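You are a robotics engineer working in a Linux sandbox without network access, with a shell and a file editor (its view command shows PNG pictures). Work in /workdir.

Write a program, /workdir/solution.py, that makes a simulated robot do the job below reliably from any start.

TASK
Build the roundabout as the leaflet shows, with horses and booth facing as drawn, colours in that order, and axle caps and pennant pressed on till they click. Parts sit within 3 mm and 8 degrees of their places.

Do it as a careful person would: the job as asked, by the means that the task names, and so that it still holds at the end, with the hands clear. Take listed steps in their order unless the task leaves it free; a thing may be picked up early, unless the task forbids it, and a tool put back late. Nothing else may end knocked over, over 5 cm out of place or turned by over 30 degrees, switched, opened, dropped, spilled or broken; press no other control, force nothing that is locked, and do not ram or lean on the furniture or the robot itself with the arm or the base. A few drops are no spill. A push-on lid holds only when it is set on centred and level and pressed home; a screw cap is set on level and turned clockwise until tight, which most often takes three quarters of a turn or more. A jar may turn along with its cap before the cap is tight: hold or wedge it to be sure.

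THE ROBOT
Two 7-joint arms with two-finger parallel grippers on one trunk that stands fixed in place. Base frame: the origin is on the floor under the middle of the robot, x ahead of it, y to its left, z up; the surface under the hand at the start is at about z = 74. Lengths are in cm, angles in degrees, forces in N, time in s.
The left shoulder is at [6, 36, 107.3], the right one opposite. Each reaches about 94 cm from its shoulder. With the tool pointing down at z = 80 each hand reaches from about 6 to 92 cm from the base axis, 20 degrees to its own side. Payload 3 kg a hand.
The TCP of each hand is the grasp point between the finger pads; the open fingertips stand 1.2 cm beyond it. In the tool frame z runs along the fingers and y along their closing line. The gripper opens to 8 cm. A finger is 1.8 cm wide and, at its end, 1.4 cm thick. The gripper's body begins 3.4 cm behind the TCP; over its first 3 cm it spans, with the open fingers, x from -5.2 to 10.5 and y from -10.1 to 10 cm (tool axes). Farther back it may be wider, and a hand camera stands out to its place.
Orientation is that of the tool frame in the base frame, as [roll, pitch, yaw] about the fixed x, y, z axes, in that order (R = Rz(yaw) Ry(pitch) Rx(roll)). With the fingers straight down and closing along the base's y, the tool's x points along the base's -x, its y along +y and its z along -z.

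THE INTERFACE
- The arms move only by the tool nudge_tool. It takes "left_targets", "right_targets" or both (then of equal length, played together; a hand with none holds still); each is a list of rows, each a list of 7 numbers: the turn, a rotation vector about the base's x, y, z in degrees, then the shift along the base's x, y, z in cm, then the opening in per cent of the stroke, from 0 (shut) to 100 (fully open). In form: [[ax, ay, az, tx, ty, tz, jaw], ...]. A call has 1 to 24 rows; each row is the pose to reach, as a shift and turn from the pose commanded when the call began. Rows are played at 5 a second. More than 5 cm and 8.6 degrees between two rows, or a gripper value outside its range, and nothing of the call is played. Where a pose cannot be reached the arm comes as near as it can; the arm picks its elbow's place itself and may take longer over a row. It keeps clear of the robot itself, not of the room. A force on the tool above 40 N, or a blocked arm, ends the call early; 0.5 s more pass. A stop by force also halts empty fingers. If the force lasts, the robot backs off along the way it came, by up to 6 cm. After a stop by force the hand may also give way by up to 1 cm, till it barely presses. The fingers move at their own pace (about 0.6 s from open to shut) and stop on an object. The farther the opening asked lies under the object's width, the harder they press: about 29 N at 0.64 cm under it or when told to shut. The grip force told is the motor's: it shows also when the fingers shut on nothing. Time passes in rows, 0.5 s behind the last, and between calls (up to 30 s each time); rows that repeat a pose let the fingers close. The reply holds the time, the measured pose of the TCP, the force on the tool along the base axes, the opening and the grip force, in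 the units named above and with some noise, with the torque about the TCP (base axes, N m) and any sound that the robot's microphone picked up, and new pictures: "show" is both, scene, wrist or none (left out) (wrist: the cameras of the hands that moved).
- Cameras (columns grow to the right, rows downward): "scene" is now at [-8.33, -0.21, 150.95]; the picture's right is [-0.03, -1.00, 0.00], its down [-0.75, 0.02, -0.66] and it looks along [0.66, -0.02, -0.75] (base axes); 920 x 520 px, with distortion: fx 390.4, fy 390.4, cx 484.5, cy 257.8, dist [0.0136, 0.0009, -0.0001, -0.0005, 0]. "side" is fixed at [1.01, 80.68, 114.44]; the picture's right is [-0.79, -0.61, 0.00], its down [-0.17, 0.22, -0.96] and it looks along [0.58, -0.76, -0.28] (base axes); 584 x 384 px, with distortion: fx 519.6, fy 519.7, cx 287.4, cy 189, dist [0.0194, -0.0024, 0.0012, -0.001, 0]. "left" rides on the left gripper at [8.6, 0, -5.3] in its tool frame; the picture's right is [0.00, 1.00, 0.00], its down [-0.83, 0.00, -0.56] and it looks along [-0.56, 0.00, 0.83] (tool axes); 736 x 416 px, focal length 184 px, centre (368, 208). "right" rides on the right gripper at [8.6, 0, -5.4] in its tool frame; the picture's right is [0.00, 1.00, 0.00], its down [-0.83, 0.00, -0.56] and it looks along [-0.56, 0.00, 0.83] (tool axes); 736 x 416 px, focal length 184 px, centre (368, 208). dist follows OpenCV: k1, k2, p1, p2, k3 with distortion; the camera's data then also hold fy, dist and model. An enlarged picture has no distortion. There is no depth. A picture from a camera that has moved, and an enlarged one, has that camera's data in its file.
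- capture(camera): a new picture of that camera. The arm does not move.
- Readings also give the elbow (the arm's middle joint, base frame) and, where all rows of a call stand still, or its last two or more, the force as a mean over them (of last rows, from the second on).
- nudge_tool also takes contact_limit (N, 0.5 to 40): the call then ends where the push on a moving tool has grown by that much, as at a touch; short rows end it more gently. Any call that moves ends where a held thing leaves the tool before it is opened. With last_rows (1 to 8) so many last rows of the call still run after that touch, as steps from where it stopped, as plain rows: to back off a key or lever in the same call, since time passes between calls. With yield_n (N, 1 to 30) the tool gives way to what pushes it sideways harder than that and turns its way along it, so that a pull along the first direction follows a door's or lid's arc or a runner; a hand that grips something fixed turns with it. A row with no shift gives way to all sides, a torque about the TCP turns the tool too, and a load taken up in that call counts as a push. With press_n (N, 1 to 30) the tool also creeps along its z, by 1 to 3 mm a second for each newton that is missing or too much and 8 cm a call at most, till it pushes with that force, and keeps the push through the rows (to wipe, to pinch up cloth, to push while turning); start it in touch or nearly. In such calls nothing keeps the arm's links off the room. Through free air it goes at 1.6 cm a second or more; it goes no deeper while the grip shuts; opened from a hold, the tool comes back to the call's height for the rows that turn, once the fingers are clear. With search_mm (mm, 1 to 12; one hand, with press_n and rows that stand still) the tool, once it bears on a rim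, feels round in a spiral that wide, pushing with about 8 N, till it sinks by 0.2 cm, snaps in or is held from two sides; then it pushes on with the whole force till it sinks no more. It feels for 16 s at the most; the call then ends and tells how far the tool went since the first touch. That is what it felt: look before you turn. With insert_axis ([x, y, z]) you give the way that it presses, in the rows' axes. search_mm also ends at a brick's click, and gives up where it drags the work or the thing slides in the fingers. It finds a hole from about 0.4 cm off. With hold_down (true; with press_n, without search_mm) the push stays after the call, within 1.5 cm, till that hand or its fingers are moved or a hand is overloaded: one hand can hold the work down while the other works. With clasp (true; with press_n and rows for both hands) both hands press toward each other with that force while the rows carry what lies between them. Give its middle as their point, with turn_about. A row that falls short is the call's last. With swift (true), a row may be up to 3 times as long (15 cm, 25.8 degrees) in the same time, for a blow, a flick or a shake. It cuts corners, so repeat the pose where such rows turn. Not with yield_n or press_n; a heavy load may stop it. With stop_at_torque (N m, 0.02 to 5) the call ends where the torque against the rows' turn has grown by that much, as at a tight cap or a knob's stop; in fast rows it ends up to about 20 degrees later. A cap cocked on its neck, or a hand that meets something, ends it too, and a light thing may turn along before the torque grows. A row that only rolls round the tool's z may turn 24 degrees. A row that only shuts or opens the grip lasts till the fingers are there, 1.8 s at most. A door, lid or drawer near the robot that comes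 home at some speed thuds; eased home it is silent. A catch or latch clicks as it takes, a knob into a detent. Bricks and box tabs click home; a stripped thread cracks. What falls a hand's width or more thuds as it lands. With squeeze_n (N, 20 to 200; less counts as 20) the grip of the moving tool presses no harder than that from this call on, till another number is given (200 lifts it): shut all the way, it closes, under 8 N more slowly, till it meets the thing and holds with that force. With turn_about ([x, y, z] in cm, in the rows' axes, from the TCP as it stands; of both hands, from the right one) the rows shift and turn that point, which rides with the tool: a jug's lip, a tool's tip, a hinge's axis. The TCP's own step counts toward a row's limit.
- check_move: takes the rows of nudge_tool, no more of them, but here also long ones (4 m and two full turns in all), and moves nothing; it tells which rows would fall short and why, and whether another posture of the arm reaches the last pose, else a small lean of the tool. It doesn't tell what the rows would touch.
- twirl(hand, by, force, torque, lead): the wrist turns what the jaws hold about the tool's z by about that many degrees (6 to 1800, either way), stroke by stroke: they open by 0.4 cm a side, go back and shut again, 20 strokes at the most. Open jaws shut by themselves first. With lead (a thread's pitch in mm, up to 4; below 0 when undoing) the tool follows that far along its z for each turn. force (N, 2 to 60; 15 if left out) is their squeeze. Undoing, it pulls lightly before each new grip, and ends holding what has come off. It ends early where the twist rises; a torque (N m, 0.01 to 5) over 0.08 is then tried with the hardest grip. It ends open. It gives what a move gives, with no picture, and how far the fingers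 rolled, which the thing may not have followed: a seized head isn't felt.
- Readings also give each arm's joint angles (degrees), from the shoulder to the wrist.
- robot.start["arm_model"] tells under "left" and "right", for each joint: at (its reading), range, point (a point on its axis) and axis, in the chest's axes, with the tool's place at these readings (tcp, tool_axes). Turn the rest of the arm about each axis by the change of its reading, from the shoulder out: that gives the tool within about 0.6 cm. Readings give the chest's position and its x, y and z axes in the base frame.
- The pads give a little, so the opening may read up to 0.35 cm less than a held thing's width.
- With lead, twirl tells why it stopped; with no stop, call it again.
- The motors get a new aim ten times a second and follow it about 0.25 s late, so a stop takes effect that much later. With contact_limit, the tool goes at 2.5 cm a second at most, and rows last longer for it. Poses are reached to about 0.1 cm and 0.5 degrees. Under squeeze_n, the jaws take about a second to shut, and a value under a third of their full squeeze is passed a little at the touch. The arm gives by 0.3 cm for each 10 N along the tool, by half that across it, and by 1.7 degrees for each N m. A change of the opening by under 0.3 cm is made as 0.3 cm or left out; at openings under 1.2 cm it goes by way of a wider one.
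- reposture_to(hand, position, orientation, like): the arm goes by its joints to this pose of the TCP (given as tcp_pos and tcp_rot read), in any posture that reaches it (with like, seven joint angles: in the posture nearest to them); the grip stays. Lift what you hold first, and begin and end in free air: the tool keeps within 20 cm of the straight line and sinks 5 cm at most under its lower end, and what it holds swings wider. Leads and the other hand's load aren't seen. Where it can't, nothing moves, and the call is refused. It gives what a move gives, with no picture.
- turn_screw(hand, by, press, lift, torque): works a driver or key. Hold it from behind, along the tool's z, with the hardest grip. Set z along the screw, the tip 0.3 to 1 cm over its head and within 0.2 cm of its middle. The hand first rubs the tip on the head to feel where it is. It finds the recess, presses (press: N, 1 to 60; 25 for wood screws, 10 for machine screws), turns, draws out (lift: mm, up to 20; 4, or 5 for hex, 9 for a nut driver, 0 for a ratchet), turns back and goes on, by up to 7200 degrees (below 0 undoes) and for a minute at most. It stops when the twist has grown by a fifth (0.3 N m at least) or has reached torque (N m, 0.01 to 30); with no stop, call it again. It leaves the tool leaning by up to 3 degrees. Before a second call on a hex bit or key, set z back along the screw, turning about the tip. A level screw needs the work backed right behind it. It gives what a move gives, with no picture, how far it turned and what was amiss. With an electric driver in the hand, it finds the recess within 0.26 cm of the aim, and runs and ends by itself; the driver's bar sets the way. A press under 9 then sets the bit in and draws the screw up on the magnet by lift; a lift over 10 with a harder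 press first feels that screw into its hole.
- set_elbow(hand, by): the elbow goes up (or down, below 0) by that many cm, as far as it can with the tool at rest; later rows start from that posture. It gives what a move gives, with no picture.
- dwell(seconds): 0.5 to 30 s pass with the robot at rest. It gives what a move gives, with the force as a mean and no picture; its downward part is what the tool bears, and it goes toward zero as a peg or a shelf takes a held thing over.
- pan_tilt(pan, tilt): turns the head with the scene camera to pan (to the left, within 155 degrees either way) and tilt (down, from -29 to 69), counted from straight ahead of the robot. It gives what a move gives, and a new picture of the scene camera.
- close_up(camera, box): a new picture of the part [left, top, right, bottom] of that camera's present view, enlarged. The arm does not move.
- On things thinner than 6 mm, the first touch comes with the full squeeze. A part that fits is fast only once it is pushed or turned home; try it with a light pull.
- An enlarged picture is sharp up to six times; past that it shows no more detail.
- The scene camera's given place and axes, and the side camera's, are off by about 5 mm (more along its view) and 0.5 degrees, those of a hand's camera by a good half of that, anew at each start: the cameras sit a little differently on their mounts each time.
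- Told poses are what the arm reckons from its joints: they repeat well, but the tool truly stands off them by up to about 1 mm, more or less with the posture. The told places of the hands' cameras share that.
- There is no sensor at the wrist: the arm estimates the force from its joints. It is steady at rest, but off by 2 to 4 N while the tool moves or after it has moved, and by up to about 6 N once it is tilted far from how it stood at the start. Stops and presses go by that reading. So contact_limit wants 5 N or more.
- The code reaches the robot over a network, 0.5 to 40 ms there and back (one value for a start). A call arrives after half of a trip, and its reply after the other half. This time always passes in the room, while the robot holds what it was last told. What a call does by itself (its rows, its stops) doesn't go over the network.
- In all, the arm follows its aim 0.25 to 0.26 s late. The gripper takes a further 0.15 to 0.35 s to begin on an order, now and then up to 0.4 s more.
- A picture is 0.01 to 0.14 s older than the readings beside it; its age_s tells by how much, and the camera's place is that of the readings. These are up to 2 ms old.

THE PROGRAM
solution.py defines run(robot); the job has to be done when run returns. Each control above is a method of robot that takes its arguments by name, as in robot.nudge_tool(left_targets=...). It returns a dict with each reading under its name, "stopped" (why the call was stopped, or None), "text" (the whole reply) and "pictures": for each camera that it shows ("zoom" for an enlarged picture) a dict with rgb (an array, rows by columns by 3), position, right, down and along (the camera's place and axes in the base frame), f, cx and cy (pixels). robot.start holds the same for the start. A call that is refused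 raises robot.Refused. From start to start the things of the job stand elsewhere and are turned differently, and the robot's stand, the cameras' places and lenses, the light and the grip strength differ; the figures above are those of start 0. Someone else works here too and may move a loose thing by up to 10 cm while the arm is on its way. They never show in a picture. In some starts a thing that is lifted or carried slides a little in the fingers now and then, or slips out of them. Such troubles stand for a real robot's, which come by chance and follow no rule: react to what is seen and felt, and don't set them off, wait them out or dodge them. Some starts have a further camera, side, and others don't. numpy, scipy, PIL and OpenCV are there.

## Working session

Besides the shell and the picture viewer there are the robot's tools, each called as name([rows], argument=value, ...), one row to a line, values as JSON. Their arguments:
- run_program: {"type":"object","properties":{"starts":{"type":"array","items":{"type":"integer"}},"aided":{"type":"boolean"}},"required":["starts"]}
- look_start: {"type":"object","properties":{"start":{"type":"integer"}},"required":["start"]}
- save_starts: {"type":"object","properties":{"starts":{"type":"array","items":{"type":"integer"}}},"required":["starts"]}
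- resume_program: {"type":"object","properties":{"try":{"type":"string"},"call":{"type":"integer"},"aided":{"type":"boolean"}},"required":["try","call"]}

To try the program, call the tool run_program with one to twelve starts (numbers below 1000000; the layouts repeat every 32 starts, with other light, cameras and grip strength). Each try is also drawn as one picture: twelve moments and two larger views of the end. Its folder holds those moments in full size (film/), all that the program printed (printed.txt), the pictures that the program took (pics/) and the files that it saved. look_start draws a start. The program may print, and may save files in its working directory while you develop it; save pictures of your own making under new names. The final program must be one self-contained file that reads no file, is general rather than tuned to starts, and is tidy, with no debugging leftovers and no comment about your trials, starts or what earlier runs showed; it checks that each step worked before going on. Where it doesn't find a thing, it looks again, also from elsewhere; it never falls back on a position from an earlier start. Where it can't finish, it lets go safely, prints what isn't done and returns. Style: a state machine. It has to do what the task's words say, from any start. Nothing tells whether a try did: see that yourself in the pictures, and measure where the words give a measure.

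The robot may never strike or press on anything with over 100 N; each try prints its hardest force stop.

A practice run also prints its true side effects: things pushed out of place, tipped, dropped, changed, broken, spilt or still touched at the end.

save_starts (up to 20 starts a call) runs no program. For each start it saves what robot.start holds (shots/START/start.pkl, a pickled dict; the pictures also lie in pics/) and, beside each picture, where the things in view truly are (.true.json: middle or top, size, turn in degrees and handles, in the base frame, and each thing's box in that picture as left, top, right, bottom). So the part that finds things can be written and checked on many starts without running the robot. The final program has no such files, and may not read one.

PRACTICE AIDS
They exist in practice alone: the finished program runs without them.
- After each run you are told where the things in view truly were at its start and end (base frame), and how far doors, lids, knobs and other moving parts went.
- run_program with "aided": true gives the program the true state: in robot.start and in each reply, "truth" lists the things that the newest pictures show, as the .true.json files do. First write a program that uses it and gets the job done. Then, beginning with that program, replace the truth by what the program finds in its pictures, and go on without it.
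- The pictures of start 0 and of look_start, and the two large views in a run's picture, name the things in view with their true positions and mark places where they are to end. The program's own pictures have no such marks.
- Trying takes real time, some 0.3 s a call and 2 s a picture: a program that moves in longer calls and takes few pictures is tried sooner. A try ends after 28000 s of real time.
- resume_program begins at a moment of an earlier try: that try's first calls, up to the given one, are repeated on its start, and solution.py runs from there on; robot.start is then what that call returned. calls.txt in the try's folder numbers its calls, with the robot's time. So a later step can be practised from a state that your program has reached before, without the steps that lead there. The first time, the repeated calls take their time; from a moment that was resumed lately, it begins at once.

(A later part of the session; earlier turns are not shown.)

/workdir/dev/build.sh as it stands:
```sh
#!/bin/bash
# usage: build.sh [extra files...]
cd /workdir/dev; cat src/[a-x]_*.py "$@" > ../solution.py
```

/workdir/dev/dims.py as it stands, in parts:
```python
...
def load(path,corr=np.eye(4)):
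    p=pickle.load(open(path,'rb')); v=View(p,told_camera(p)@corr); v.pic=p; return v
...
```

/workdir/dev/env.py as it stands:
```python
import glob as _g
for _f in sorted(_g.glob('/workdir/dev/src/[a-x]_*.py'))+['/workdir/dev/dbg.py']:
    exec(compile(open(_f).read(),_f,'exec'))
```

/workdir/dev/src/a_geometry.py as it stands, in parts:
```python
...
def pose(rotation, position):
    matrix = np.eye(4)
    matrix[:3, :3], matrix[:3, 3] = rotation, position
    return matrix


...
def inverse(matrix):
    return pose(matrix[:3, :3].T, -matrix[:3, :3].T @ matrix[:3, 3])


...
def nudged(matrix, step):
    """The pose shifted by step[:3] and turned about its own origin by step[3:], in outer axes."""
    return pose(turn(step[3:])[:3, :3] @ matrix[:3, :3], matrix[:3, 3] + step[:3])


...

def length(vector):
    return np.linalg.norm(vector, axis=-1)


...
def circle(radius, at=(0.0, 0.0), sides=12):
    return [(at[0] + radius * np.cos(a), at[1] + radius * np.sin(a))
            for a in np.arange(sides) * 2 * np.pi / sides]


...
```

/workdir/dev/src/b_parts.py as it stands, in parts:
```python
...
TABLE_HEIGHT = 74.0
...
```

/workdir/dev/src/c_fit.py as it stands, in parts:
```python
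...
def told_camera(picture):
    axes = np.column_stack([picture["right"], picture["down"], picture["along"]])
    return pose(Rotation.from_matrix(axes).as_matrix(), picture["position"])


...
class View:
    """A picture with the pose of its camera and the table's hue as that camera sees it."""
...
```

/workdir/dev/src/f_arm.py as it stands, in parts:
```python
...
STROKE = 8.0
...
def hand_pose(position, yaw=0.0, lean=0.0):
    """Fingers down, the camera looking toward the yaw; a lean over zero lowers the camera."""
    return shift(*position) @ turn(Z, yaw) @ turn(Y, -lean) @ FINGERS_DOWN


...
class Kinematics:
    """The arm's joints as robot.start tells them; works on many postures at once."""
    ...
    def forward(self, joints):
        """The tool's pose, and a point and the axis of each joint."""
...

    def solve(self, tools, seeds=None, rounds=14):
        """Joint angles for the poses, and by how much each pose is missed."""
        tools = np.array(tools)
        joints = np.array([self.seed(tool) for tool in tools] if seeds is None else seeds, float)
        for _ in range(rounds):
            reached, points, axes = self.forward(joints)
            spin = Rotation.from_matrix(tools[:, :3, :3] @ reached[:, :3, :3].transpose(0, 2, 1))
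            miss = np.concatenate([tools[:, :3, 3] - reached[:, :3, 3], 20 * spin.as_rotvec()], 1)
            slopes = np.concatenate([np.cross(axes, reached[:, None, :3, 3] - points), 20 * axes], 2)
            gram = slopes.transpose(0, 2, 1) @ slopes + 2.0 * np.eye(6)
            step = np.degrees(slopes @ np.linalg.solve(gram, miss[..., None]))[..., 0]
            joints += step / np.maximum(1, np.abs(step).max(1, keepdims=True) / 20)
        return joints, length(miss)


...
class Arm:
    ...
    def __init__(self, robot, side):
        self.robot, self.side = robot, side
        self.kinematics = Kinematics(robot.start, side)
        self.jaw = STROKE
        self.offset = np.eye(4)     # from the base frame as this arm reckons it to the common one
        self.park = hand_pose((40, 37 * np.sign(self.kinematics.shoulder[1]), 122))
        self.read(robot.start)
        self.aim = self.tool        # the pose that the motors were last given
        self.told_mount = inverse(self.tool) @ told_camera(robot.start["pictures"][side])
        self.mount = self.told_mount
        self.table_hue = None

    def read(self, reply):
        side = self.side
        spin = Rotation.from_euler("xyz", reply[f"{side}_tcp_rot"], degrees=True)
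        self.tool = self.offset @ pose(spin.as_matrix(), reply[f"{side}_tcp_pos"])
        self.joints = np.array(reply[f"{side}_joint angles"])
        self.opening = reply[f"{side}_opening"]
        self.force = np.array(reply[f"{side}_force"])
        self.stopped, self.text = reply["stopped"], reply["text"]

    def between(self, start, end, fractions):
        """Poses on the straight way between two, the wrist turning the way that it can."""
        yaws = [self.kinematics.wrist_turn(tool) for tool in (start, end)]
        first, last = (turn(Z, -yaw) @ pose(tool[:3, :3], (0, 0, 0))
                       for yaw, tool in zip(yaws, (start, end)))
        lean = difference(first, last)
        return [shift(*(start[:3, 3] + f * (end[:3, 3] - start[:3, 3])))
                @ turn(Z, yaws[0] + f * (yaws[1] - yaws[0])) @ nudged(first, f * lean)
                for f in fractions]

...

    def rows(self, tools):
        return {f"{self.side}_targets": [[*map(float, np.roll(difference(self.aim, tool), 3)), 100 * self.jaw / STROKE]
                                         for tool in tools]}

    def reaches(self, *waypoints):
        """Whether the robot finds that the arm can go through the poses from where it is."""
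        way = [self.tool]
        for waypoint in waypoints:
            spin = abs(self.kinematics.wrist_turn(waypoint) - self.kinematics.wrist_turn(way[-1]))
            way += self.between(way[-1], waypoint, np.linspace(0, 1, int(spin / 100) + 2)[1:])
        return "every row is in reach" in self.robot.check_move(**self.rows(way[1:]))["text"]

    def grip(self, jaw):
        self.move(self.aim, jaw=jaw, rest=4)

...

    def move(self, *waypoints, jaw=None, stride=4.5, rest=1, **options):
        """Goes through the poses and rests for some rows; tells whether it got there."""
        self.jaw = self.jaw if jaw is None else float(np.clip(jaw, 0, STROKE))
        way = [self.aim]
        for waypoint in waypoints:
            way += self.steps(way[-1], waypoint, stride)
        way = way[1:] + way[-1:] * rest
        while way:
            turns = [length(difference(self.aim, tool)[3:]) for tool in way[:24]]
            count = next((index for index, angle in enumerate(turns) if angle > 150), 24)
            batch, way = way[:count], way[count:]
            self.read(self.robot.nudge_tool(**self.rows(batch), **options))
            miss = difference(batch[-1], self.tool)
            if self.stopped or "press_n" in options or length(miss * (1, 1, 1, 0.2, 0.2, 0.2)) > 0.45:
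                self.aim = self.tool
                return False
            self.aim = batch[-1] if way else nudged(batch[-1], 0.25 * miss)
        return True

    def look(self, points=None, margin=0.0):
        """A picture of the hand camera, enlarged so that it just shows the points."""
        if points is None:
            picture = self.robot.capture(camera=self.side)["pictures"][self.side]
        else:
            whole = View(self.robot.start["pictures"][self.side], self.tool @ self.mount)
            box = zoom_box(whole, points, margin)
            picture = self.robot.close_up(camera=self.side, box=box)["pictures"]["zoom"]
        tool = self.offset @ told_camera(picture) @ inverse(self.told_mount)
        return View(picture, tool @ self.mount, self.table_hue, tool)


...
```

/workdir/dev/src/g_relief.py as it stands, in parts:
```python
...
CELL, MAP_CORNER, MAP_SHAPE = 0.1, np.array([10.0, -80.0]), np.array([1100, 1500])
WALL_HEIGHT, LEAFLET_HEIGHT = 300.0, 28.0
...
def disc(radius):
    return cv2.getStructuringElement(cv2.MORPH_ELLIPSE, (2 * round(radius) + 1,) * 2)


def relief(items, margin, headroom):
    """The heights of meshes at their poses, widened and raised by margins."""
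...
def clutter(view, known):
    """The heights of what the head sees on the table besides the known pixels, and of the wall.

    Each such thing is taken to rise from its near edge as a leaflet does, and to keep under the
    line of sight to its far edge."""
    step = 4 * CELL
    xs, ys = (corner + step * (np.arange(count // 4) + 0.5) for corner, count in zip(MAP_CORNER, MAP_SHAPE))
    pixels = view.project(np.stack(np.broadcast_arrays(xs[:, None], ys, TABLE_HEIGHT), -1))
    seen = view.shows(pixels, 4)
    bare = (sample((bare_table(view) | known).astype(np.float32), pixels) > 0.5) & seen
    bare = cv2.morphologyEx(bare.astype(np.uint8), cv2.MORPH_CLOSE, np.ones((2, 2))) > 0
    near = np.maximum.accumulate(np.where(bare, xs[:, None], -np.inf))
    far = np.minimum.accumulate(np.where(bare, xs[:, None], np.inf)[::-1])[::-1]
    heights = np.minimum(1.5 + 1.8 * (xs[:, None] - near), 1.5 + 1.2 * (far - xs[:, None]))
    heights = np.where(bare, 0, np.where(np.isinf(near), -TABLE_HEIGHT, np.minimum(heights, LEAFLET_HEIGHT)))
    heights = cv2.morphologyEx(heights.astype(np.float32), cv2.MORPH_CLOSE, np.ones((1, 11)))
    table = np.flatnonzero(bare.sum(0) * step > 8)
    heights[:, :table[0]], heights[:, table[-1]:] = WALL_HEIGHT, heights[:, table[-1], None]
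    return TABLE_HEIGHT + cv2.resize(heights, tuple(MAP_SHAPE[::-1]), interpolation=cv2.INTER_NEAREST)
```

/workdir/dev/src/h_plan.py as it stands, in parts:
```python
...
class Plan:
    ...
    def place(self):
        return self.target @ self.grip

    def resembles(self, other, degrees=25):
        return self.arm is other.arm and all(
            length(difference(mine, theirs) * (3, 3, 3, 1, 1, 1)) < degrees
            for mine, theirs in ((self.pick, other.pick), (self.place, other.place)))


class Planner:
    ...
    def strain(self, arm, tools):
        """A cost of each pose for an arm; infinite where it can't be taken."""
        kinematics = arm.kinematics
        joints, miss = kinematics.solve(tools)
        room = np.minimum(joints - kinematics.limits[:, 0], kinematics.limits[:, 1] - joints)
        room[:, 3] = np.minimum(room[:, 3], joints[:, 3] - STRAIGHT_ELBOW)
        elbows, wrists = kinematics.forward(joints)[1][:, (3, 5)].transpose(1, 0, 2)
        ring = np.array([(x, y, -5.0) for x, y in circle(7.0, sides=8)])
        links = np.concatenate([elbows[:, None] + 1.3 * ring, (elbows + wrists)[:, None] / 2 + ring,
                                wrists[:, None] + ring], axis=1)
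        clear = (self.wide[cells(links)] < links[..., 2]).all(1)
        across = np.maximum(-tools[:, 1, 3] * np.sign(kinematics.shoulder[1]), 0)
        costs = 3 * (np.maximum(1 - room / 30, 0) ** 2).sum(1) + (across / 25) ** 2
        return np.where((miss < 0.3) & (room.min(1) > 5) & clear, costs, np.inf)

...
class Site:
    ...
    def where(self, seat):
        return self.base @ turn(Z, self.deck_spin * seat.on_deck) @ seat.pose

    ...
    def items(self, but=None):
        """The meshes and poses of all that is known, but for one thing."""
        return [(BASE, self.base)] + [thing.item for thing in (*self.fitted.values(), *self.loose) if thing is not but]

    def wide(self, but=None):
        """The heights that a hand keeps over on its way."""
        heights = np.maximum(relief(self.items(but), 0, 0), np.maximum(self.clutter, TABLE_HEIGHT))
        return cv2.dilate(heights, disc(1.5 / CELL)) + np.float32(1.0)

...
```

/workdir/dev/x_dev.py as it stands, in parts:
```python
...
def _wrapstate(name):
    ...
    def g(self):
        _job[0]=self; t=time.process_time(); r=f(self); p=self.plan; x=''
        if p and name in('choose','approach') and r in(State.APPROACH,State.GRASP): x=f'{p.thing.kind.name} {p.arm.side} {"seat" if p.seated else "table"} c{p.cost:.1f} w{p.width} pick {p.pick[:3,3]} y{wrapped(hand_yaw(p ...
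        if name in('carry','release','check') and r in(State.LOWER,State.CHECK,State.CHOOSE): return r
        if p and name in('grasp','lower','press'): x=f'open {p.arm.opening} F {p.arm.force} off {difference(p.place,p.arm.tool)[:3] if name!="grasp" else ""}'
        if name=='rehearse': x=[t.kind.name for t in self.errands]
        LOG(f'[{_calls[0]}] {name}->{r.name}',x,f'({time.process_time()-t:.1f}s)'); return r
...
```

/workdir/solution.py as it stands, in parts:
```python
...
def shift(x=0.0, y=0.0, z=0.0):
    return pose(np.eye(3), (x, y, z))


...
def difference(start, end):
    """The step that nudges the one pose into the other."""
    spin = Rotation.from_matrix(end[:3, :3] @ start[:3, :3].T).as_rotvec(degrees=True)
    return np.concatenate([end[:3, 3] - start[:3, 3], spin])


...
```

run_program(starts=[3], aided=true)

```text
start 3: the program ran to its end; ended at 9 s after 16 calls; force stops 0; side effects: none; picture: runs/017_start3/film.png
truly, at the start (base frame, cm): thrust collar middle [44.5, -11.1, 74.4], turned -14.0 degrees; large gear middle [54.6, 22.3, 75.2], turned 141.0 degrees; idler gear middle [53.0, 1.7, 74.5], turned -167.0 degrees; red crank wheel middle [44.9, -1.1, 75.5], turned 178.0 degrees; pay booth middle [64.6, -11.4, 76.1], turned -164.0 degrees; roundabout deck middle [71.0, 24.9, 75.0], turned 9.0 degrees; red horse middle [65.6, -16.9, 75.9], turned 12.0 degrees; teal horse middle [71.8, -17.2, 75.9], turned -23.0 degrees; yellow horse middle [76.3, 2.6, 75.9], turned 130.0 degrees; red horse middle [50.6, -18.5, 75.9], turned -89.0 degrees; teal horse middle [49.6, 9.6, 75.9], turned 29.0 degrees; yellow horse middle [61.0, -28.5, 75.9], turned 15.0 degrees; purple striped drum middle [75.5, -4.9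, 75.1], turned 148.0 degrees; red striped drum middle [68.8, -28.9, 75.1], turned 51.0 degrees; striped canopy middle [79.4, -37.0, 75.3], turned -82.0 degrees; axle cap middle [56.1, -30.6, 74.5], turned 76.0 degrees
truly, at the end (base frame, cm): thrust collar middle [44.5, -11.1, 74.4], turned -14.0 degrees; large gear middle [54.6, 22.3, 75.2], turned 141.0 degrees; idler gear middle [53.0, 1.7, 74.5], turned -167.0 degrees; red crank wheel middle [44.9, -1.1, 75.5], turned 178.0 degrees; pay booth middle [64.6, -11.4, 76.1], turned -164.0 degrees; roundabout deck middle [71.0, 24.9, 75.0], turned 9.0 degrees; red horse middle [65.6, -16.9, 75.9], turned 12.0 degrees; teal horse middle [71.8, -17.2, 75.9], turned -23.0 degrees; yellow horse middle [76.3, 2.6, 75.9], turned 130.0 degrees; red horse middle [50.6, -18.5, 75.9], turned -89.0 degrees; teal horse middle [49.6, 9.6, 75.9], turned 29.0 degrees; yellow horse middle [61.0, -28.5, 75.9], turned 15.0 degrees; purple striped drum middle [75.5, -4.9, 75.1], turned 148.0 degrees; red striped drum middle [68.8, -28.9, 75.1], turned 51.0 degrees; striped canopy middle [79.4, -37.0, 75.3], turned -82.0 degrees; axle cap middle [56.1, -30.6, 74.5], turned 76.0 degrees
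left [ 8.65 -0.18 -5.41] [ 8.65 -0.19 -5.41] [ 8.65 -0.2  -5.41]
[ 8.775 -0.054 -5.425] [ 8.78  -0.045 -5.425] [ 8.78  -0.045 -5.425]
[ 8.788 -0.042 -5.41 ] [ 8.793 -0.03  -5.416] [ 8.793 -0.03  -5.416]
right [ 8.62   0.005 -5.39 ] [ 8.62  -0.005 -5.4  ] [ 8.61  -0.005 -5.39 ]
[ 8.622 -0.009 -5.37 ] [ 8.622 -0.009 -5.36 ] [ 8.622 -0.009 -5.36 ]
[ 8.602 -0.009 -5.387] [ 8.606 -0.    -5.384] [ 8.606 -0.    -5.384]
```

```bash
cd /workdir/dev; python - <<'E'
import re
p='src/f_arm.py'; s=open(p).read()
s=s.replace('''        self.told_mount = inverse(self.tool) @ told_camera(robot.start["pictures"][side])
        self.mount = self.told_mount
''','''        self.mount = inverse(self.tool) @ told_camera(robot.start["pictures"][side])
''')
s=s.replace('''        tool = self.offset @ told_camera(picture) @ inverse(self.told_mount)
        return View(picture, tool @ self.mount, self.table_hue, tool)''','''        return View(picture, self.tool @ self.mount, self.table_hue, self.tool)''')
open(p,'w').write(s)
p='x_dev.py'; s=open(p).read()
s=s.replace("        if name=='rehearse':","        if name=='calibrate': x=[(a.mount[:3,3],a.offset[:3,3]) for a in self.arms]\n        if name=='rehearse':")
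open(p,'w').write(s)
E
./build.sh x_dev.py
```

```text
(no output)
```

run_program(starts=[3], aided=true)

```text
start 3: the program ran to its end; ended at 319 s after 250 calls; force stops 0; side effects: none; picture: runs/018_start3/film.png
truly, at the start (base frame, cm): thrust collar middle [44.5, -11.1, 74.4], turned -14.0 degrees; large gear middle [54.6, 22.3, 75.2], turned 141.0 degrees; idler gear middle [53.0, 1.7, 74.5], turned -167.0 degrees; red crank wheel middle [44.9, -1.1, 75.5], turned 178.0 degrees; pay booth middle [64.6, -11.4, 76.1], turned -164.0 degrees; roundabout deck middle [71.0, 24.9, 75.0], turned 9.0 degrees; red horse middle [65.6, -16.9, 75.9], turned 12.0 degrees; teal horse middle [71.8, -17.2, 75.9], turned -23.0 degrees; yellow horse middle [76.3, 2.6, 75.9], turned 130.0 degrees; red horse middle [50.6, -18.5, 75.9], turned -89.0 degrees; teal horse middle [49.6, 9.6, 75.9], turned 29.0 degrees; yellow horse middle [61.0, -28.5, 75.9], turned 15.0 degrees; purple striped drum middle [75.5, -4.9, 75.1], turned 148.0 degrees; red striped drum middle [68.8, -28.9, 75.1], turned 51.0 degrees; striped canopy middle [79.4, -37.0, 75.3], turned -82.0 degrees; axle cap middle [56.1, -30.6, 74.5], turned 76.0 degrees
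truly, at the end (base frame, cm): thrust collar middle [64.7, 8.0, 76.4], turned 167.0 degrees; large gear middle [64.7, 8.0, 78.0], turned -90.0 degrees; idler gear middle [64.7, 2.5, 77.3], turned 91.0 degrees; red crank wheel middle [64.7, -0.6, 78.3], turned -90.0 degrees; pay booth middle [69.1, -0.2, 78.1], turned -90.0 degrees; roundabout deck middle [71.0, 24.9, 75.0], turned 9.0 degrees; red horse middle [65.6, -16.9, 75.9], turned 12.0 degrees; teal horse middle [71.8, -17.2, 75.9], turned -23.0 degrees; yellow horse middle [76.3, 2.6, 75.9], turned 130.0 degrees; red horse middle [50.6, -18.5, 75.9], turned -89.0 degrees; teal horse middle [49.6, 9.6, 75.9], turned 29.0 degrees; yellow horse middle [61.0, -28.5, 75.9], turned 15.0 degrees; purple striped drum middle [75.5, -4.9, 75.1], turned 148.0 degrees; red striped drum middle [68.8, -28.9, 75.1], turned 51.0 degrees; striped canopy middle [79.4, -37.0, 75.3], turned -82.0 degrees; axle cap middle [56.1, -30.6, 74.5], turned 76.0 degrees
Giving up: the axle cap would not go on
Not fitted: axle cap, deck, red horse, red horse, yellow horse, yellow horse, teal horse, teal horse, purple drum, red drum, canopy, pennant
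```

```bash
cd /workdir/runs && grep -v "^   #.*refit\|seat \[" 018_start3/log.txt | cut -c1-250 | head -90
```

```text
[9] survey->CALIBRATE  (3.1s)
   #1 detect 18/18 []
[39] calibrate->REHEARSE [(array([ 8.77, -0.07, -5.95]), array([-0.01, -0.  , -0.  ])), (array([ 8.89, -0.22, -5.24]), array([0.01, 0.  , 0.02]))] (12.2s)
[39] rehearse->CHOOSE [] (11.2s)
[40] choose->APPROACH pay booth right seat c0.0 w2.0 pick [ 64.53 -11.41  76.31] y16 l-10 place [69.07 -0.34 78.31] y90 l-10 (0.2s)
   #2 relocate pay booth 0.91 moved [-0.05 -0.04 -0.    0.    0.    0.52] at [ 64.52 -11.44  74.  ] yaw -164.0 tilt 0.0
[44] approach->GRASP pay booth right seat c-2.0 w2.0 pick [ 64.48 -11.45  76.31] y16 l-10 place [69.07 -0.34 78.31] y90 l-10 (0.5s)
[48] grasp->CARRY open 1.97 F [ 0.1  1.4 -0.2] off  (0.0s)
[56] lower->RELEASE open 1.97 F [0.4 0.5 0.7] off [0.02 0.02 0.03] (0.0s)
   #6 relocate pay booth 0.90 moved [  -0.02    0.     -0.     -0.      0.   -179.78] at [69.09 -0.32 76.  ] yaw 90.1 tilt 0.0
[64] choose->APPROACH thrust collar left seat c6.5 w1.8 pick [ 44.67 -10.93  75.62] y60 l-46 place [64.58  7.75 79.02] y-120 l-46 (0.5s)
   #7 relocate thrust collar 0.88 moved [-0.05 -0.05 -0.    0.    0.   -0.51] at [ 44.5  -11.19  74.  ] yaw -0.5 tilt 0.0
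[69] approach->GRASP thrust collar left seat c4.5 w1.8 pick [ 44.62 -10.97  75.62] y59 l-46 place [64.58  7.75 79.02] y-120 l-46 (0.7s)
[73] grasp->CARRY open 1.67 F [ 0.6  1.1 -0.3] off  (0.0s)
   call 82: stopped in row 24 (left hand): the force on the tool changed by as muc {} [([64.57, 7.75, 79.26], [-0.5, -0.4, 2.5])]
   call 83: stopped in row 2 (left hand): the force on the tool changed by as much {} [([64.58, 7.75, 79.26], [-0.5, -0.3, 2.2])]
   call 84: stopped in row 2 (left hand): the force on the tool changed by as much {} [([64.59, 7.75, 79.26], [-0.4, -0.1, 2.1])]
   call 85: stopped in row 2 (left hand): the force on the tool changed by as much {} [([64.59, 7.75, 79.26], [-0.5, -0.2, 1.9])]
[85] lower->RELEASE open 1.67 F [-0.5 -0.2  1.9] off [0.05 0.01 0.31] (0.0s)
   #11 relocate thrust collar 0.90 moved [-0.04 -0.02 -0.   -0.   -0.   -0.01] at [64.68  7.99 76.  ] yaw -180.0 tilt 0.3
[91] choose->APPROACH large gear left seat c2.0 w1.8 pick [54.56 21.92 76.39] y-99 l-46 place [64.87  8.11 79.19] y30 l-46 (0.9s)
   #12 relocate large gear 0.82 moved [-0.03  0.09  0.    0.    0.   -0.16] at [54.57 22.24 74.  ] yaw 20.8 tilt 0.0
[95] approach->GRASP large gear left seat c0.0 w1.8 pick [54.53 22.   76.39] y-99 l-46 place [64.87  8.11 79.19] y30 l-46 (1.1s)
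[99] grasp->CARRY open 1.74 F [-0.7 -0.8 -0.9] off  (0.0s)
[108] lower->RELEASE open 1.74 F [0.4 0.5 0.6] off [ 0.02 -0.01 -0.02] (0.0s)
   #16 relocate large gear 0.71 moved [-0.01  0.    0.    0.   -0.   -0.1 ] at [64.69  7.95 76.8 ] yaw 149.8 tilt 0.2
[113] choose->APPROACH idler gear left seat c1.1 w1.3 pick [53.02  1.75 75.6 ] y1 l0 place [64.68  2.47 78.4 ] y-105 l0 (0.4s)
   #17 relocate idler gear 0.83 moved [-0.07 -0.03  0.    0.    0.   -2.91] at [52.95  1.72 74.  ] yaw 13.4 tilt 0.0
[117] approach->GRASP idler gear left seat c-0.9 w1.3 pick [52.95  1.72 75.6 ] y-2 l0 place [64.68  2.47 78.4 ] y-105 l0 (0.7s)
[121] grasp->CARRY open 1.2 F [-1.3  0.2  0. ] off  (0.0s)
[129] lower->RELEASE open 1.2 F [-0.7  0.3  1.1] off [-0.02 -0.02  0.  ] (0.0s)
   #21 relocate idler gear 0.75 moved [-0.02 -0.01  0.    0.    0.    0.92] at [64.69  2.52 76.8 ] yaw -89.2 tilt 0.4
[134] choose->APPROACH crank wheel left seat c1.3 w3.6 pick [44.93 -1.16 75.64] y134 l-10 place [64.76 -0.51 78.44] y-135 l-10 (0.6s)
   #22 relocate crank wheel 0.81 moved [-0.02  0.   -0.    0.    0.   -0.62] at [44.88 -1.12 74.  ] yaw 178.7 tilt 0.0
[139] approach->GRASP crank wheel left seat c-0.7 w3.6 pick [44.91 -1.16 75.63] y134 l-10 place [64.76 -0.51 78.44] y-135 l-10 (0.8s)
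[143] grasp->CARRY open 3.42 F [0.5 0.6 0.1] off  (0.0s)
[151] lower->RELEASE open 3.42 F [-0.2  1.3  1.1] off [-0.02 -0.04  0.05] (0.0s)
   #26 relocate crank wheel 0.82 moved [ 0.03  0.03 -0.    0.    0.   -0.36] at [64.71 -0.56 76.8 ] yaw -90.5 tilt 0.3
[160] choose->APPROACH axle cap right seat c1.1 w1.3 pick [59.8 -5.1 75.4] y75 l0 place [64.72  2.54 79.32] y120 l0 (0.8s)
   #27 relocate axle cap 0.87 moved [-0.04 -0.03 -0.    0.    0.   -0.88] at [59.76 -5.13 74.  ] yaw -0.8 tilt 0.0
[165] approach->GRASP axle cap right seat c-0.9 w1.3 pick [59.76 -5.13 75.4 ] y74 l0 place [64.72  2.54 79.32] y120 l0 (0.6s)
[169] grasp->CARRY open 1.2 F [-0.4  0.8  0.1] off  (0.0s)
   call 177: stopped in row 10 (right hand): the force on the tool changed by as mu {} [([64.75, 2.43, 79.43], [-0.3, 1.2, 1.7])]
[177] lower->PRESS open 1.2 F [-0.3  1.2  1.7] off [-0.03  0.04  0.12] (0.0s)
   call 178:  {'heard': 'snap'} [([64.7, 2.46, 79.3], [-9.7, -5.4, 20.4])]
[178] press->RELEASE open 1.2 F [-9.7 -5.4 20.4] off [-0.08  0.07 -0.01] (0.0s)
   #31 relocate axle cap 0.78 moved [ 0.02  0.    0.   -0.   -0.   -0.55] at [64.72  2.51 77.92] yaw 44.1 tilt 0.1
   check: right hand would fall short: row 6 (row 6: joint 2, 7 at its end (1 is at the shoulder); short by 2.1 cm and 1.0 degrees; another posture of the arm r
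   check: right hand would fall short: row 3, 4, 5, 6, 7 (row 3: joint 2, 7 at its end (1 is at the shoulder); short by 0.9 cm and 18.0 degrees; another posture
[185] choose->APPROACH axle cap right seat c2.1 w1.3 pick [ 56.09 -30.59  75.4 ] y180 l0 place [64.76 -0.67 79.32] y90 l0 (0.4s)
   call 187: stopped in row 11 (right hand): the arm was blocked (forearm on someth {'the right forearm leant on something, up to 52 N': '', 'stops so far': 1} [([58.98, -18.48, 80.01], [0.7, -0.1, 0.8])]
[187] approach->CHOOSE  (0.1s)
   check: right hand would fall short: row 6 (row 6: joint 2, 7 at its end (1 is at the shoulder); short by 2.1 cm and 1.0 degrees; another posture of the arm r
   check: right hand would fall short: row 3, 4, 5, 6, 7 (row 3: joint 2, 7 at its end (1 is at the shoulder); short by 0.4 cm and 18.0 degrees; another posture
[190] choose->APPROACH axle cap right seat c2.1 w1.3 pick [ 56.09 -30.59  75.4 ] y180 l0 place [64.76 -0.67 79.32] y90 l0 (0.4s)
   call 191: stopped in row 3 (right hand): the arm was blocked (forearm on somethi {'the right forearm leant on something, up to 51 N': '', 'stops so far': 2} [([58.49, -20.19, 79.58], [0.5, 2.1, 0.5])]
[191] approach->CHOOSE  (0.1s)
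   check: right hand would fall short: row 7 (row 7: joint 2, 7 at its end (1 is at the shoulder); short by 2.1 cm and 1.0 degrees; another posture of the arm r
   check: right hand would fall short: row 3, 4, 5, 6, 7 (row 3: joint 2, 7 at its end (1 is at the shoulder); short by 0.4 cm and 18.0 degrees; another posture
[194] choose->APPROACH axle cap right seat c2.1 w1.3 pick [ 56.09 -30.59  75.4 ] y180 l0 place [64.76 -0.67 79.32] y90 l0 (0.4s)
   call 195: stopped in row 2 (right hand): the arm was blocked (forearm on somethi {'the right forearm leant on something, up to 52 N': '', 'hardest press of base, trunk or arm so far': '46 N', 'stops so far': 3} [([58.27, -20.15, 79.57], [-0.2, 0.6
[195] approach->CHOOSE  (0.1s)
   check: right hand would fall short: row 7 (row 7: joint 2, 7 at its end (1 is at the shoulder); short by 2.1 cm and 2.0 degrees; another posture of the arm r
   check: right hand would fall short: row 3, 4, 5, 6, 7 (row 3: joint 2, 7 at its end (1 is at the shoulder); short by 0.4 cm and 18.0 degrees; another posture
[198] choose->APPROACH axle cap right seat c2.1 w1.3 pick [ 56.09 -30.59  75.4 ] y180 l0 place [64.76 -0.67 79.32] y90 l0 (0.4s)
   call 199: stopped in row 2 (right hand): the arm was blocked (forearm on somethi {'the right forearm leant on something, up to 32 N': '', 'hardest press of base, trunk or arm so far': '46 N', 'stops so far': 4} [([58.18, -20.12, 79.54], [0.2, 0.8,
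[199] approach->CHOOSE  (0.1s)
   check: right hand would fall short: row 7 (row 7: joint 2, 7 at its end (1 is at the shoulder); short by 2.1 cm and 1.0 degrees; another posture of the arm r
   check: right hand would fall short: row 3, 4, 5, 6, 7 (row 3: joint 2, 7 at its end (1 is at the shoulder); short by 0.4 cm and 18.0 degrees; another posture
[202] choose->APPROACH axle cap right seat c2.1 w1.3 pick [ 56.09 -30.59  75.4 ] y180 l0 place [64.76 -0.67 79.32] y90 l0 (0.4s)
   call 203: stopped in row 2 (right hand): the arm was blocked (forearm on somethi {'the right forearm leant on something, up to 31 N': '', 'hardest press of base, trunk or arm so far': '46 N', 'stops so far': 5} [([58.05, -20.09, 79.5], [0.3, 1.2, 
[203] approach->CHOOSE  (0.1s)
   check: right hand would fall short: row 5, 6, 7 (row 5: joint 2, 7 at its end (1 is at the shoulder); short by 4.3 cm and 82.0 degrees; another posture of th
   check: right hand would fall short: row 3, 4, 5, 6, 7 (row 3: joint 2, 7 at its end (1 is at the shoulder); short by 0.4 cm and 18.0 degrees; another posture
[206] choose->APPROACH axle cap right seat c2.1 w1.3 pick [ 56.09 -30.59  75.4 ] y180 l0 place [64.76 -0.67 79.32] y90 l0 (0.4s)
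   call 207: stopped in row 2 (right hand): the arm was blocked; the commanded pose {'the right forearm leant on something, up to 28 N': '', 'hardest press of base, trunk or arm so far': '46 N', 'stops so far': 6} [([57.99, -20.07, 79.5], [0.3, 0.8, 
[207] approach->CHOOSE  (0.1s)
   check: right hand would fall short: row 5, 6, 7 (row 5: joint 2, 7 at its end (1 is at the shoulder); short by 4.3 cm and 82.0 degrees; another posture of th
   check: right hand would fall short: row 3, 4, 5, 6, 7 (row 3: joint 2, 7 at its end (1 is at the shoulder); short by 0.4 cm and 18.0 degrees; another posture
[210] choose->APPROACH axle cap right seat c2.1 w1.3 pick [ 56.09 -30.59  75.4 ] y180 l0 place [64.76 -0.67 79.32] y90 l0 (0.4s)
   call 211: stopped in row 2 (right hand): the arm was blocked (forearm on somethi {'the right forearm leant on something, up to 28 N': '', 'hardest press of base, trunk or arm so far': '46 N', 'stops so far': 7} [([57.82, -20.05, 79.42], [0.3, -0.2
[211] approach->CHOOSE  (0.1s)
   check: right hand would fall short: row 5, 6, 7 (row 5: joint 2, 7 at its end (1 is at the shoulder); short by 4.3 cm and 82.0 degrees; another posture of th
   check: right hand would fall short: row 3, 4, 5, 6, 7 (row 3: joint 2, 7 at its end (1 is at the shoulder); short by 0.4 cm and 18.0 degrees; another posture
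[214] choose->APPROACH axle cap right seat c2.1 w1.3 pick [ 56.09 -30.59  75.4 ] y180 l0 place [64.76 -0.67 79.32] y90 l0 (0.4s)
   call 215: stopped in row 2 (right hand): the arm was blocked (forearm on somethi {'the right forearm leant on something, up to 31 N': '', 'hardest press of base, trunk or arm so far': '46 N', 'stops so far': 8} [([57.75, -20.06, 79.37], [0.5, 0.6,
[215] approach->CHOOSE  (0.1s)
   check: right hand would fall short: row 5, 6, 7 (row 5: joint 2, 7 at its end (1 is at the shoulder); short by 4.3 cm and 82.0 degrees; another posture of th
   check: right hand would fall short: row 3, 4, 5, 6, 7 (row 3: joint 2, 7 at its end (1 is at the shoulder); short by 0.4 cm and 18.0 degrees; another posture
[218] choose->APPROACH axle cap right seat c2.1 w1.3 pick [ 56.09 -30.59  75.4 ] y180 l0 place [64.76 -0.67 79.32] y90 l0 (0.4s)
```

View /workdir/runs/018_start3/film.png

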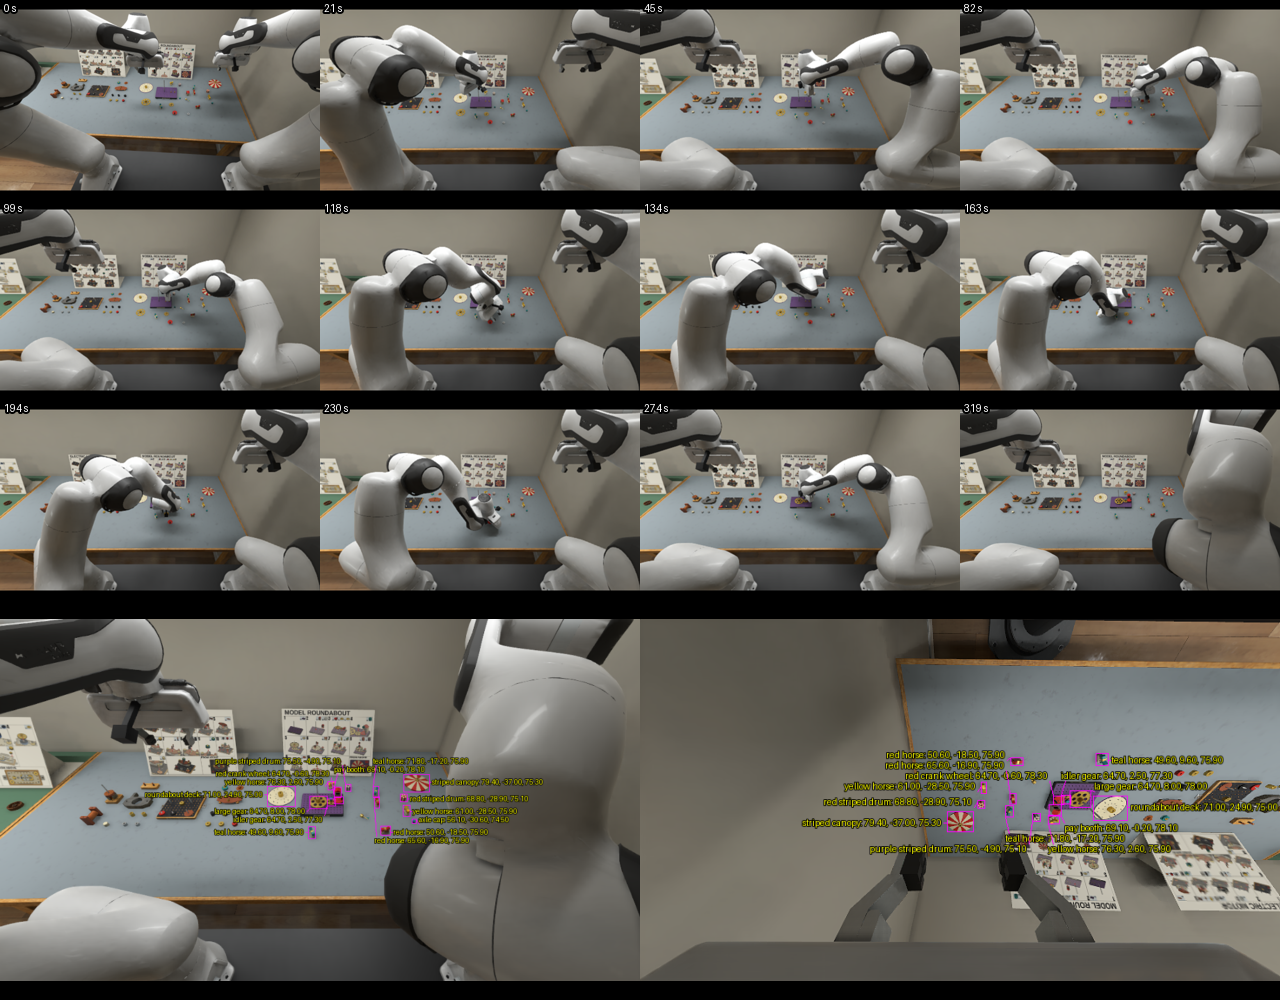

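```bash
cd /workdir/runs && tail -3 018_start3/log.txt | cut -c1-250; grep -m2 "check: " 018_start3/log.txt; cd ../dev; cat > t24.py <<'E'
from env import *
st=pickle.load(open(f'/workdir/shots/3/start.pkl','rb'))
for side in('left','right'):
    k=Kinematics(st,side); print(side,k.limits.tolist(),k.told,k.sense); print(k.points); print(k.axes)
E
python t24.py
```

```text
   call 250:  {'hardest press of base, trunk or arm so far': '46 N', 'stops so far': 16} [([39.99, -37.06, 122.0], [0.0, 1.5, -0.3])]
[250] retreat->DONE  (0.1s)
elbow-wall 8.990000000000002 cpu 46.850851476
   check: right hand would fall short: row 6 (row 6: joint 2, 7 at its end (1 is at the shoulder); short by 2.1 cm and 1.0 degrees; another posture of the arm r
   check: right hand would fall short: row 3, 4, 5, 6, 7 (row 3: joint 2, 7 at its end (1 is at the shoulder); short by 0.9 cm and 18.0 degrees; another posture
left [[-164.0, 164.0], [-99.0, 99.0], [-164.0, 164.0], [6.0, 174.0], [-164.0, 164.0], [-33.0, 179.0], [-209.0, 119.0]] [ 17.89  -9.17   5.32 129.17   0.98  59.97  22.62] -1.0
[[  5.976  35.982 107.3  ]
 [  5.976  35.982 107.3  ]
 [  1.185  37.53  138.5  ]
 [  8.666  34.313 139.81 ]
 [ 43.102  19.797 127.72 ]
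 [ 43.102  19.797 127.72 ]
 [ 51.223  16.41  117.02 ]]
[[ 0.     0.    -1.   ]
 [ 0.307  0.952  0.   ]
 [ 0.152 -0.049 -0.987]
 [ 0.393  0.92   0.015]
 [-0.799  0.333  0.501]
 [ 0.385  0.923  0.   ]
 [ 0.     0.     1.   ]]
right [[-164.0, 164.0], [-99.0, 99.0], [-164.0, 164.0], [6.0, 174.0], [-164.0, 164.0], [-33.0, 179.0], [-209.0, 119.0]] [  3.56   2.27  -0.51 121.21   0.01  56.57   3.01] 1.0
[[  6.004 -36.018 107.3  ]
 [  6.004 -36.018 107.3  ]
 [  7.254 -35.937 138.88 ]
 [ 15.484 -35.494 138.55 ]
 [ 52.013 -33.539 124.25 ]
 [ 52.013 -33.539 124.25 ]
 [ 60.793 -33.066 113.54 ]]
[[ 0.     0.     1.   ]
 [-0.062  0.998  0.   ]
 [ 0.039  0.003  0.999]
 [-0.054  0.999 -0.   ]
 [ 0.833  0.045 -0.552]
 [-0.054  0.999 -0.   ]
 [-0.001 -0.    -1.   ]]
```

```bash
cd /workdir/dev; cat > x_probe.py <<'E'

def run(robot):
    np.set_printoptions(precision=2,suppress=True,linewidth=200)
    arm=Arm(robot,'right'); t=0
    for p,yaw,lean in(((40,-37,122),0,0),((56,-30,95),175,0),((64,0,95),90,0),((56,-30,95),-100,-46),((70,-10,95),60,30),((45,5,95),150,-30),((45,5,95),-60,-30)):
        T=hand_pose(p,yaw,lean); j,miss=arm.kinematics.solve([T])
        try:
            r=robot.reposture_to(hand='right',position=list(map(float,T[:3,3])),orientation=list(map(float,Rotation.from_matrix(T[:3,:3]).as_euler('xyz',degrees=True))),like=list(map(float,j[0])))
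        except robot.Refused as e:
            print('refused',e,j,miss); continue
        arm.read(r); print(round(r['t']-t,1),j[0].round(),(arm.joints-j[0]).round(),difference(T,arm.tool),r['right_elbow'],r['stopped']); t=r['t']
        if yaw==175: print(r['text'][:200])
        arm.aim=T; j0=arm.joints; arm.move(shift(z=-8)@T); e=difference(shift(z=-8)@T,arm.tool); j1=arm.joints; arm.move(T); print('   ',e,(j1-arm.kinematics.solve([shift(z=-8)@T],[j0])[0][0]).round(),(arm.joints-j0).round()); t=robot.dwell(seconds=.5)['t']
E
cat src/[a-f]_*.py x_probe.py > ../solution.py
```

```text
(no output)
```

run_program(starts=[3], aided=true)

```text
start 3: the program ran to its end; ended at 43 s after 25 calls; force stops 0; side effects: none; picture: runs/019_start3/film.png
truly, at the start (base frame, cm): thrust collar middle [44.5, -11.1, 74.4], turned -14.0 degrees; large gear middle [54.6, 22.3, 75.2], turned 141.0 degrees; idler gear middle [53.0, 1.7, 74.5], turned -167.0 degrees; red crank wheel middle [44.9, -1.1, 75.5], turned 178.0 degrees; pay booth middle [64.6, -11.4, 76.1], turned -164.0 degrees; roundabout deck middle [71.0, 24.9, 75.0], turned 9.0 degrees; red horse middle [65.6, -16.9, 75.9], turned 12.0 degrees; teal horse middle [71.8, -17.2, 75.9], turned -23.0 degrees; yellow horse middle [76.3, 2.6, 75.9], turned 130.0 degrees; red horse middle [50.6, -18.5, 75.9], turned -89.0 degrees; teal horse middle [49.6, 9.6, 75.9], turned 29.0 degrees; yellow horse middle [61.0, -28.5, 75.9], turned 15.0 degrees; purple striped drum middle [75.5, -4.9, 75.1], turned 148.0 degrees; red striped drum middle [68.8, -28.9, 75.1], turned 51.0 degrees; striped canopy middle [79.4, -37.0, 75.3], turned -82.0 degrees; axle cap middle [56.1, -30.6, 74.5],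 turned 76.0 degrees
truly, at the end (base frame, cm): thrust collar middle [44.5, -11.1, 74.4], turned -14.0 degrees; large gear middle [54.6, 22.3, 75.2], turned 141.0 degrees; idler gear middle [53.0, 1.7, 74.5], turned -167.0 degrees; red crank wheel middle [44.9, -1.1, 75.5], turned 178.0 degrees; pay booth middle [64.6, -11.4, 76.1], turned -164.0 degrees; roundabout deck middle [71.0, 24.9, 75.0], turned 9.0 degrees; red horse middle [65.6, -16.9, 75.9], turned 12.0 degrees; teal horse middle [71.8, -17.2, 75.9], turned -23.0 degrees; yellow horse middle [76.3, 2.6, 75.9], turned 130.0 degrees; red horse middle [50.6, -18.5, 75.9], turned -89.0 degrees; teal horse middle [49.6, 9.6, 75.9], turned 29.0 degrees; yellow horse middle [61.0, -28.5, 75.9], turned 15.0 degrees; purple striped drum middle [75.5, -4.9, 75.1], turned 148.0 degrees; red striped drum middle [68.8, -28.9, 75.1], turned 51.0 degrees; striped canopy middle [79.4, -37.0, 75.3], turned -82.0 degrees; axle cap middle [56.1, -30.6, 74.5], turned 76.0 degrees
1.9 [ -1. -39.  -1. 133.  -0.  86.  -1.] [ 0. -0. -0.  0.  0. -0. -0.] [ 0.   -0.01 -0.03  0.   -0.1  -0.  ] [-7.7, -35.91, 136.99] None
    [ 0.01  0.01  0.    0.    0.1  -0.  ] [ 0.  0. -0. -0. -0.  0. -0.] [ 0.  0.  0.  0. -0.  0. -0.]
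4.7 [   3.    2.    3.  135.   -0.   42. -168.] [ 3.  0. -3. -0.  0.  0. -0.] [-0.02  0.02 -0.04 -0.08  0.21 -0.1 ] [15.61, -34.91, 138.5] None
t: 9.9
left_tcp_pos: [51.25, 16.44, 107.02]
left_tcp_rot: [-180.0, 0.0, 180.0]
left_force: [-0.1, -0.3, -0.1]
left_wrist_torque: [-0.02, 0.0, -0.21]
left_opening: 7.99
left_grasp_force: 0.1
left_joint
    [ 0.01 -0.02  0.01 -0.08  0.21 -0.1 ] [-0.  0.  0. -0. -0.  0.  0.] [-1. -0.  1.  0. -0. -0.  0.]
refused it found no way there; nothing moved [[ 19.81  31.06  14.26  93.77  -8.79  56.27 -52.98]] [0.]
5.9 [-13.   5.   8. 136.  61.  54.  51.] [ 5.  0. -5. -0.  0.  1. -0.] [ 0.   -0.03  0.01  0.17 -0.17  0.06] [16.99, -37.11, 138.0] None
    [-0.06 -0.01  0.01  0.17 -0.17  0.16] [-4.  0.  4.  0. -1. -1. -0.] [-4. -0.  4.  0. -1. -0.  1.]
3.4 [  1.  26.  21. 111.  26.  24. -64.] [-1.  0.  1. -0. -1.  0.  1.] [ 0.06 -0.03  0.01 -0.09  0.25  0.2 ] [26.8, -32.7, 132.19] None
    [ 0.04  0.03  0.05 -0.09  0.25  0.1 ] [-0.  0.  0. -0. -1.  0.  1.] [-1.  0.  1.  0. -0. -1.  0.]
3.6 [ 38.  13.  16. 124. -45.  50. -65.] [ 1.  0. -1. -0.  0.  0. -0.] [ 0.    0.02  0.   -0.23  0.13 -0.15] [16.22, -25.2, 136.4] None
    [ 0.03 -0.04 -0.05 -0.15  0.09 -0.2 ] [-0.  0.  0. -0.  0.  0. -0.] [-1. -0.  1.  0. -0. -0.  0.]
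4.0 [ 11.  13.  30. 126.  35.  43.  74.] [ 1. -0. -1.  0. -0. -0.  0.] [-0.05  0.02  0.   -0.26 -0.15 -0.2 ] [18.82, -29.11, 136.5] None
    [-0.04 -0.02  0.   -0.26 -0.15 -0.  ] [ 0. -0. -0.  0. -0. -0.  0.] [ 0.  0. -0.  0.  1.  0. -1.]
```

```bash
cd /workdir/dev; python - <<'E'
p='src/f_arm.py'; s=open(p).read()
a=s.index('    def between(self'); b=s.index('    def rows(self')
s=s[:a]+s[b:]
a=s.index('    def reaches(self'); b=s.index('    def grip(self')
s=s[:a]+'''    def reaches(self, tool):
        """Whether the robot finds that the arm can go straight to a pose."""
        return "every row is in reach" in self.robot.check_move(**self.rows([tool]))["text"]

    def swing(self, tool, joints):
        """Goes by the joints to a pose in a given posture; tells whether it got there."""
        angles = Rotation.from_matrix(tool[:3, :3]).as_euler("xyz", degrees=True)
        try:
            self.read(self.robot.reposture_to(hand=self.side, position=(inverse(self.offset) @ tool)[:3, 3].tolist(),
                                              orientation=angles.tolist(), like=joints.tolist()))
        except self.robot.Refused:
            return False
        arrived = not self.stopped and distance(tool, self.tool) < 0.3
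        self.aim = tool if arrived else self.tool
        return arrived

'''+s[b:]
a=s.index('    def move(self'); b=s.index('    def look(self')
s=s[:a]+'''    def move(self, tool, jaw=None, stride=4.5, rest=1, **options):
        """Goes straight to a pose and rests there for some rows; tells whether it got there."""
        self.jaw = self.jaw if jaw is None else float(np.clip(jaw, 0, STROKE))
        step = difference(self.aim, tool)
        count = int(np.ceil(max(length(step[:3]) / stride, length(step[3:]) / 8.0, 1e-3)))
        way = [nudged(self.aim, step * index / count) for index in range(1, count + 1)] + [tool] * rest
        while way:
            batch, way = way[:24], way[24:]
            self.read(self.robot.nudge_tool(**self.rows(batch), **options))
            if self.stopped or "press_n" in options or distance(batch[-1], self.tool) > 0.4:
                self.aim = self.tool
                return False
            self.aim = batch[-1] if way else nudged(tool, 0.25 * difference(tool, self.tool))
        return True

'''+s[b:]
s=s.replace('''        self.stopped, self.text = reply["stopped"], reply["text"]''','''        self.stopped, self.heard = reply["stopped"], reply.get("heard") or ""''')
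s=s.replace('''    def solve(self''','''    def links(self, joints):
        """Points round the underside of the elbow, the forearm and the wrist."""
        elbows, wrists = self.forward(joints)[1][:, (3, 5), None].transpose(1, 0, 2, 3)
        ring = np.array([(x, y, -5.0) for x, y in circle(7.0, sides=8)])
        return np.concatenate([elbows + 1.3 * ring, (elbows + wrists) / 2 + ring, wrists + ring], axis=1)

    def solve(self''')
open(p,'w').write(s)

p='src/a_geometry.py'; s=open(p).read()
s=s.replace('''def length(vector):''','''def distance(start, end):
    """How far apart two poses are, ten degrees counting as a centimetre."""
    return length(difference(start, end) * (1, 1, 1, 0.1, 0.1, 0.1))


def raised(matrix, rise):
    return shift(z=rise) @ matrix


def length(vector):''')
open(p,'w').write(s)

p='src/g_relief.py'; s=open(p).read()
s=s.replace("heights[:, :table[0]], heights[:, table[-1]:] =","heights[:, :table[0] + 2], heights[:, table[-1]:] =")
open(p,'w').write(s)

p='src/h_plan.py'; s=open(p).read()
a=s.index('        elbows, wrists = kinematics.forward'); b=s.index('        clear = (self.wide[cells')
s=s[:a]+'        links = kinematics.links(joints)\n'+s[b:]
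s=s.replace('''        heights = np.maximum(relief(self.items(but), 0, 0), np.maximum(self.clutter, TABLE_HEIGHT))
        return cv2.dilate(heights, disc(1.5 / CELL)) + np.float32(1.0)''','''        heights = np.maximum(relief(self.items(but), 0, 0), np.where(self.clutter < WALL_HEIGHT, self.clutter, 0))
        return np.maximum(cv2.dilate(np.maximum(heights, TABLE_HEIGHT), disc(1.5 / CELL)) + 1, self.clutter)''')
s=s.replace('''    def resembles(self, other, degrees=25):
        return self.arm is other.arm and all(
            length(difference(mine, theirs) * (3, 3, 3, 1, 1, 1)) < degrees
            for mine, theirs in ((self.pick, other.pick), (self.place, other.place)))

''','''
''').replace("        return self.target @ self.grip\n\n\n\n","        return self.target @ self.grip\n\n\n")
open(p,'w').write(s)
E
grep -n "self.target @ self.grip" -A5 src/h_plan.py
```

```text
119:        return self.target @ self.grip
120-
121-
122-class Planner:
123-    """Weighs the ways to move one part to a seat or, with no seat, out of the way."""
124-
```

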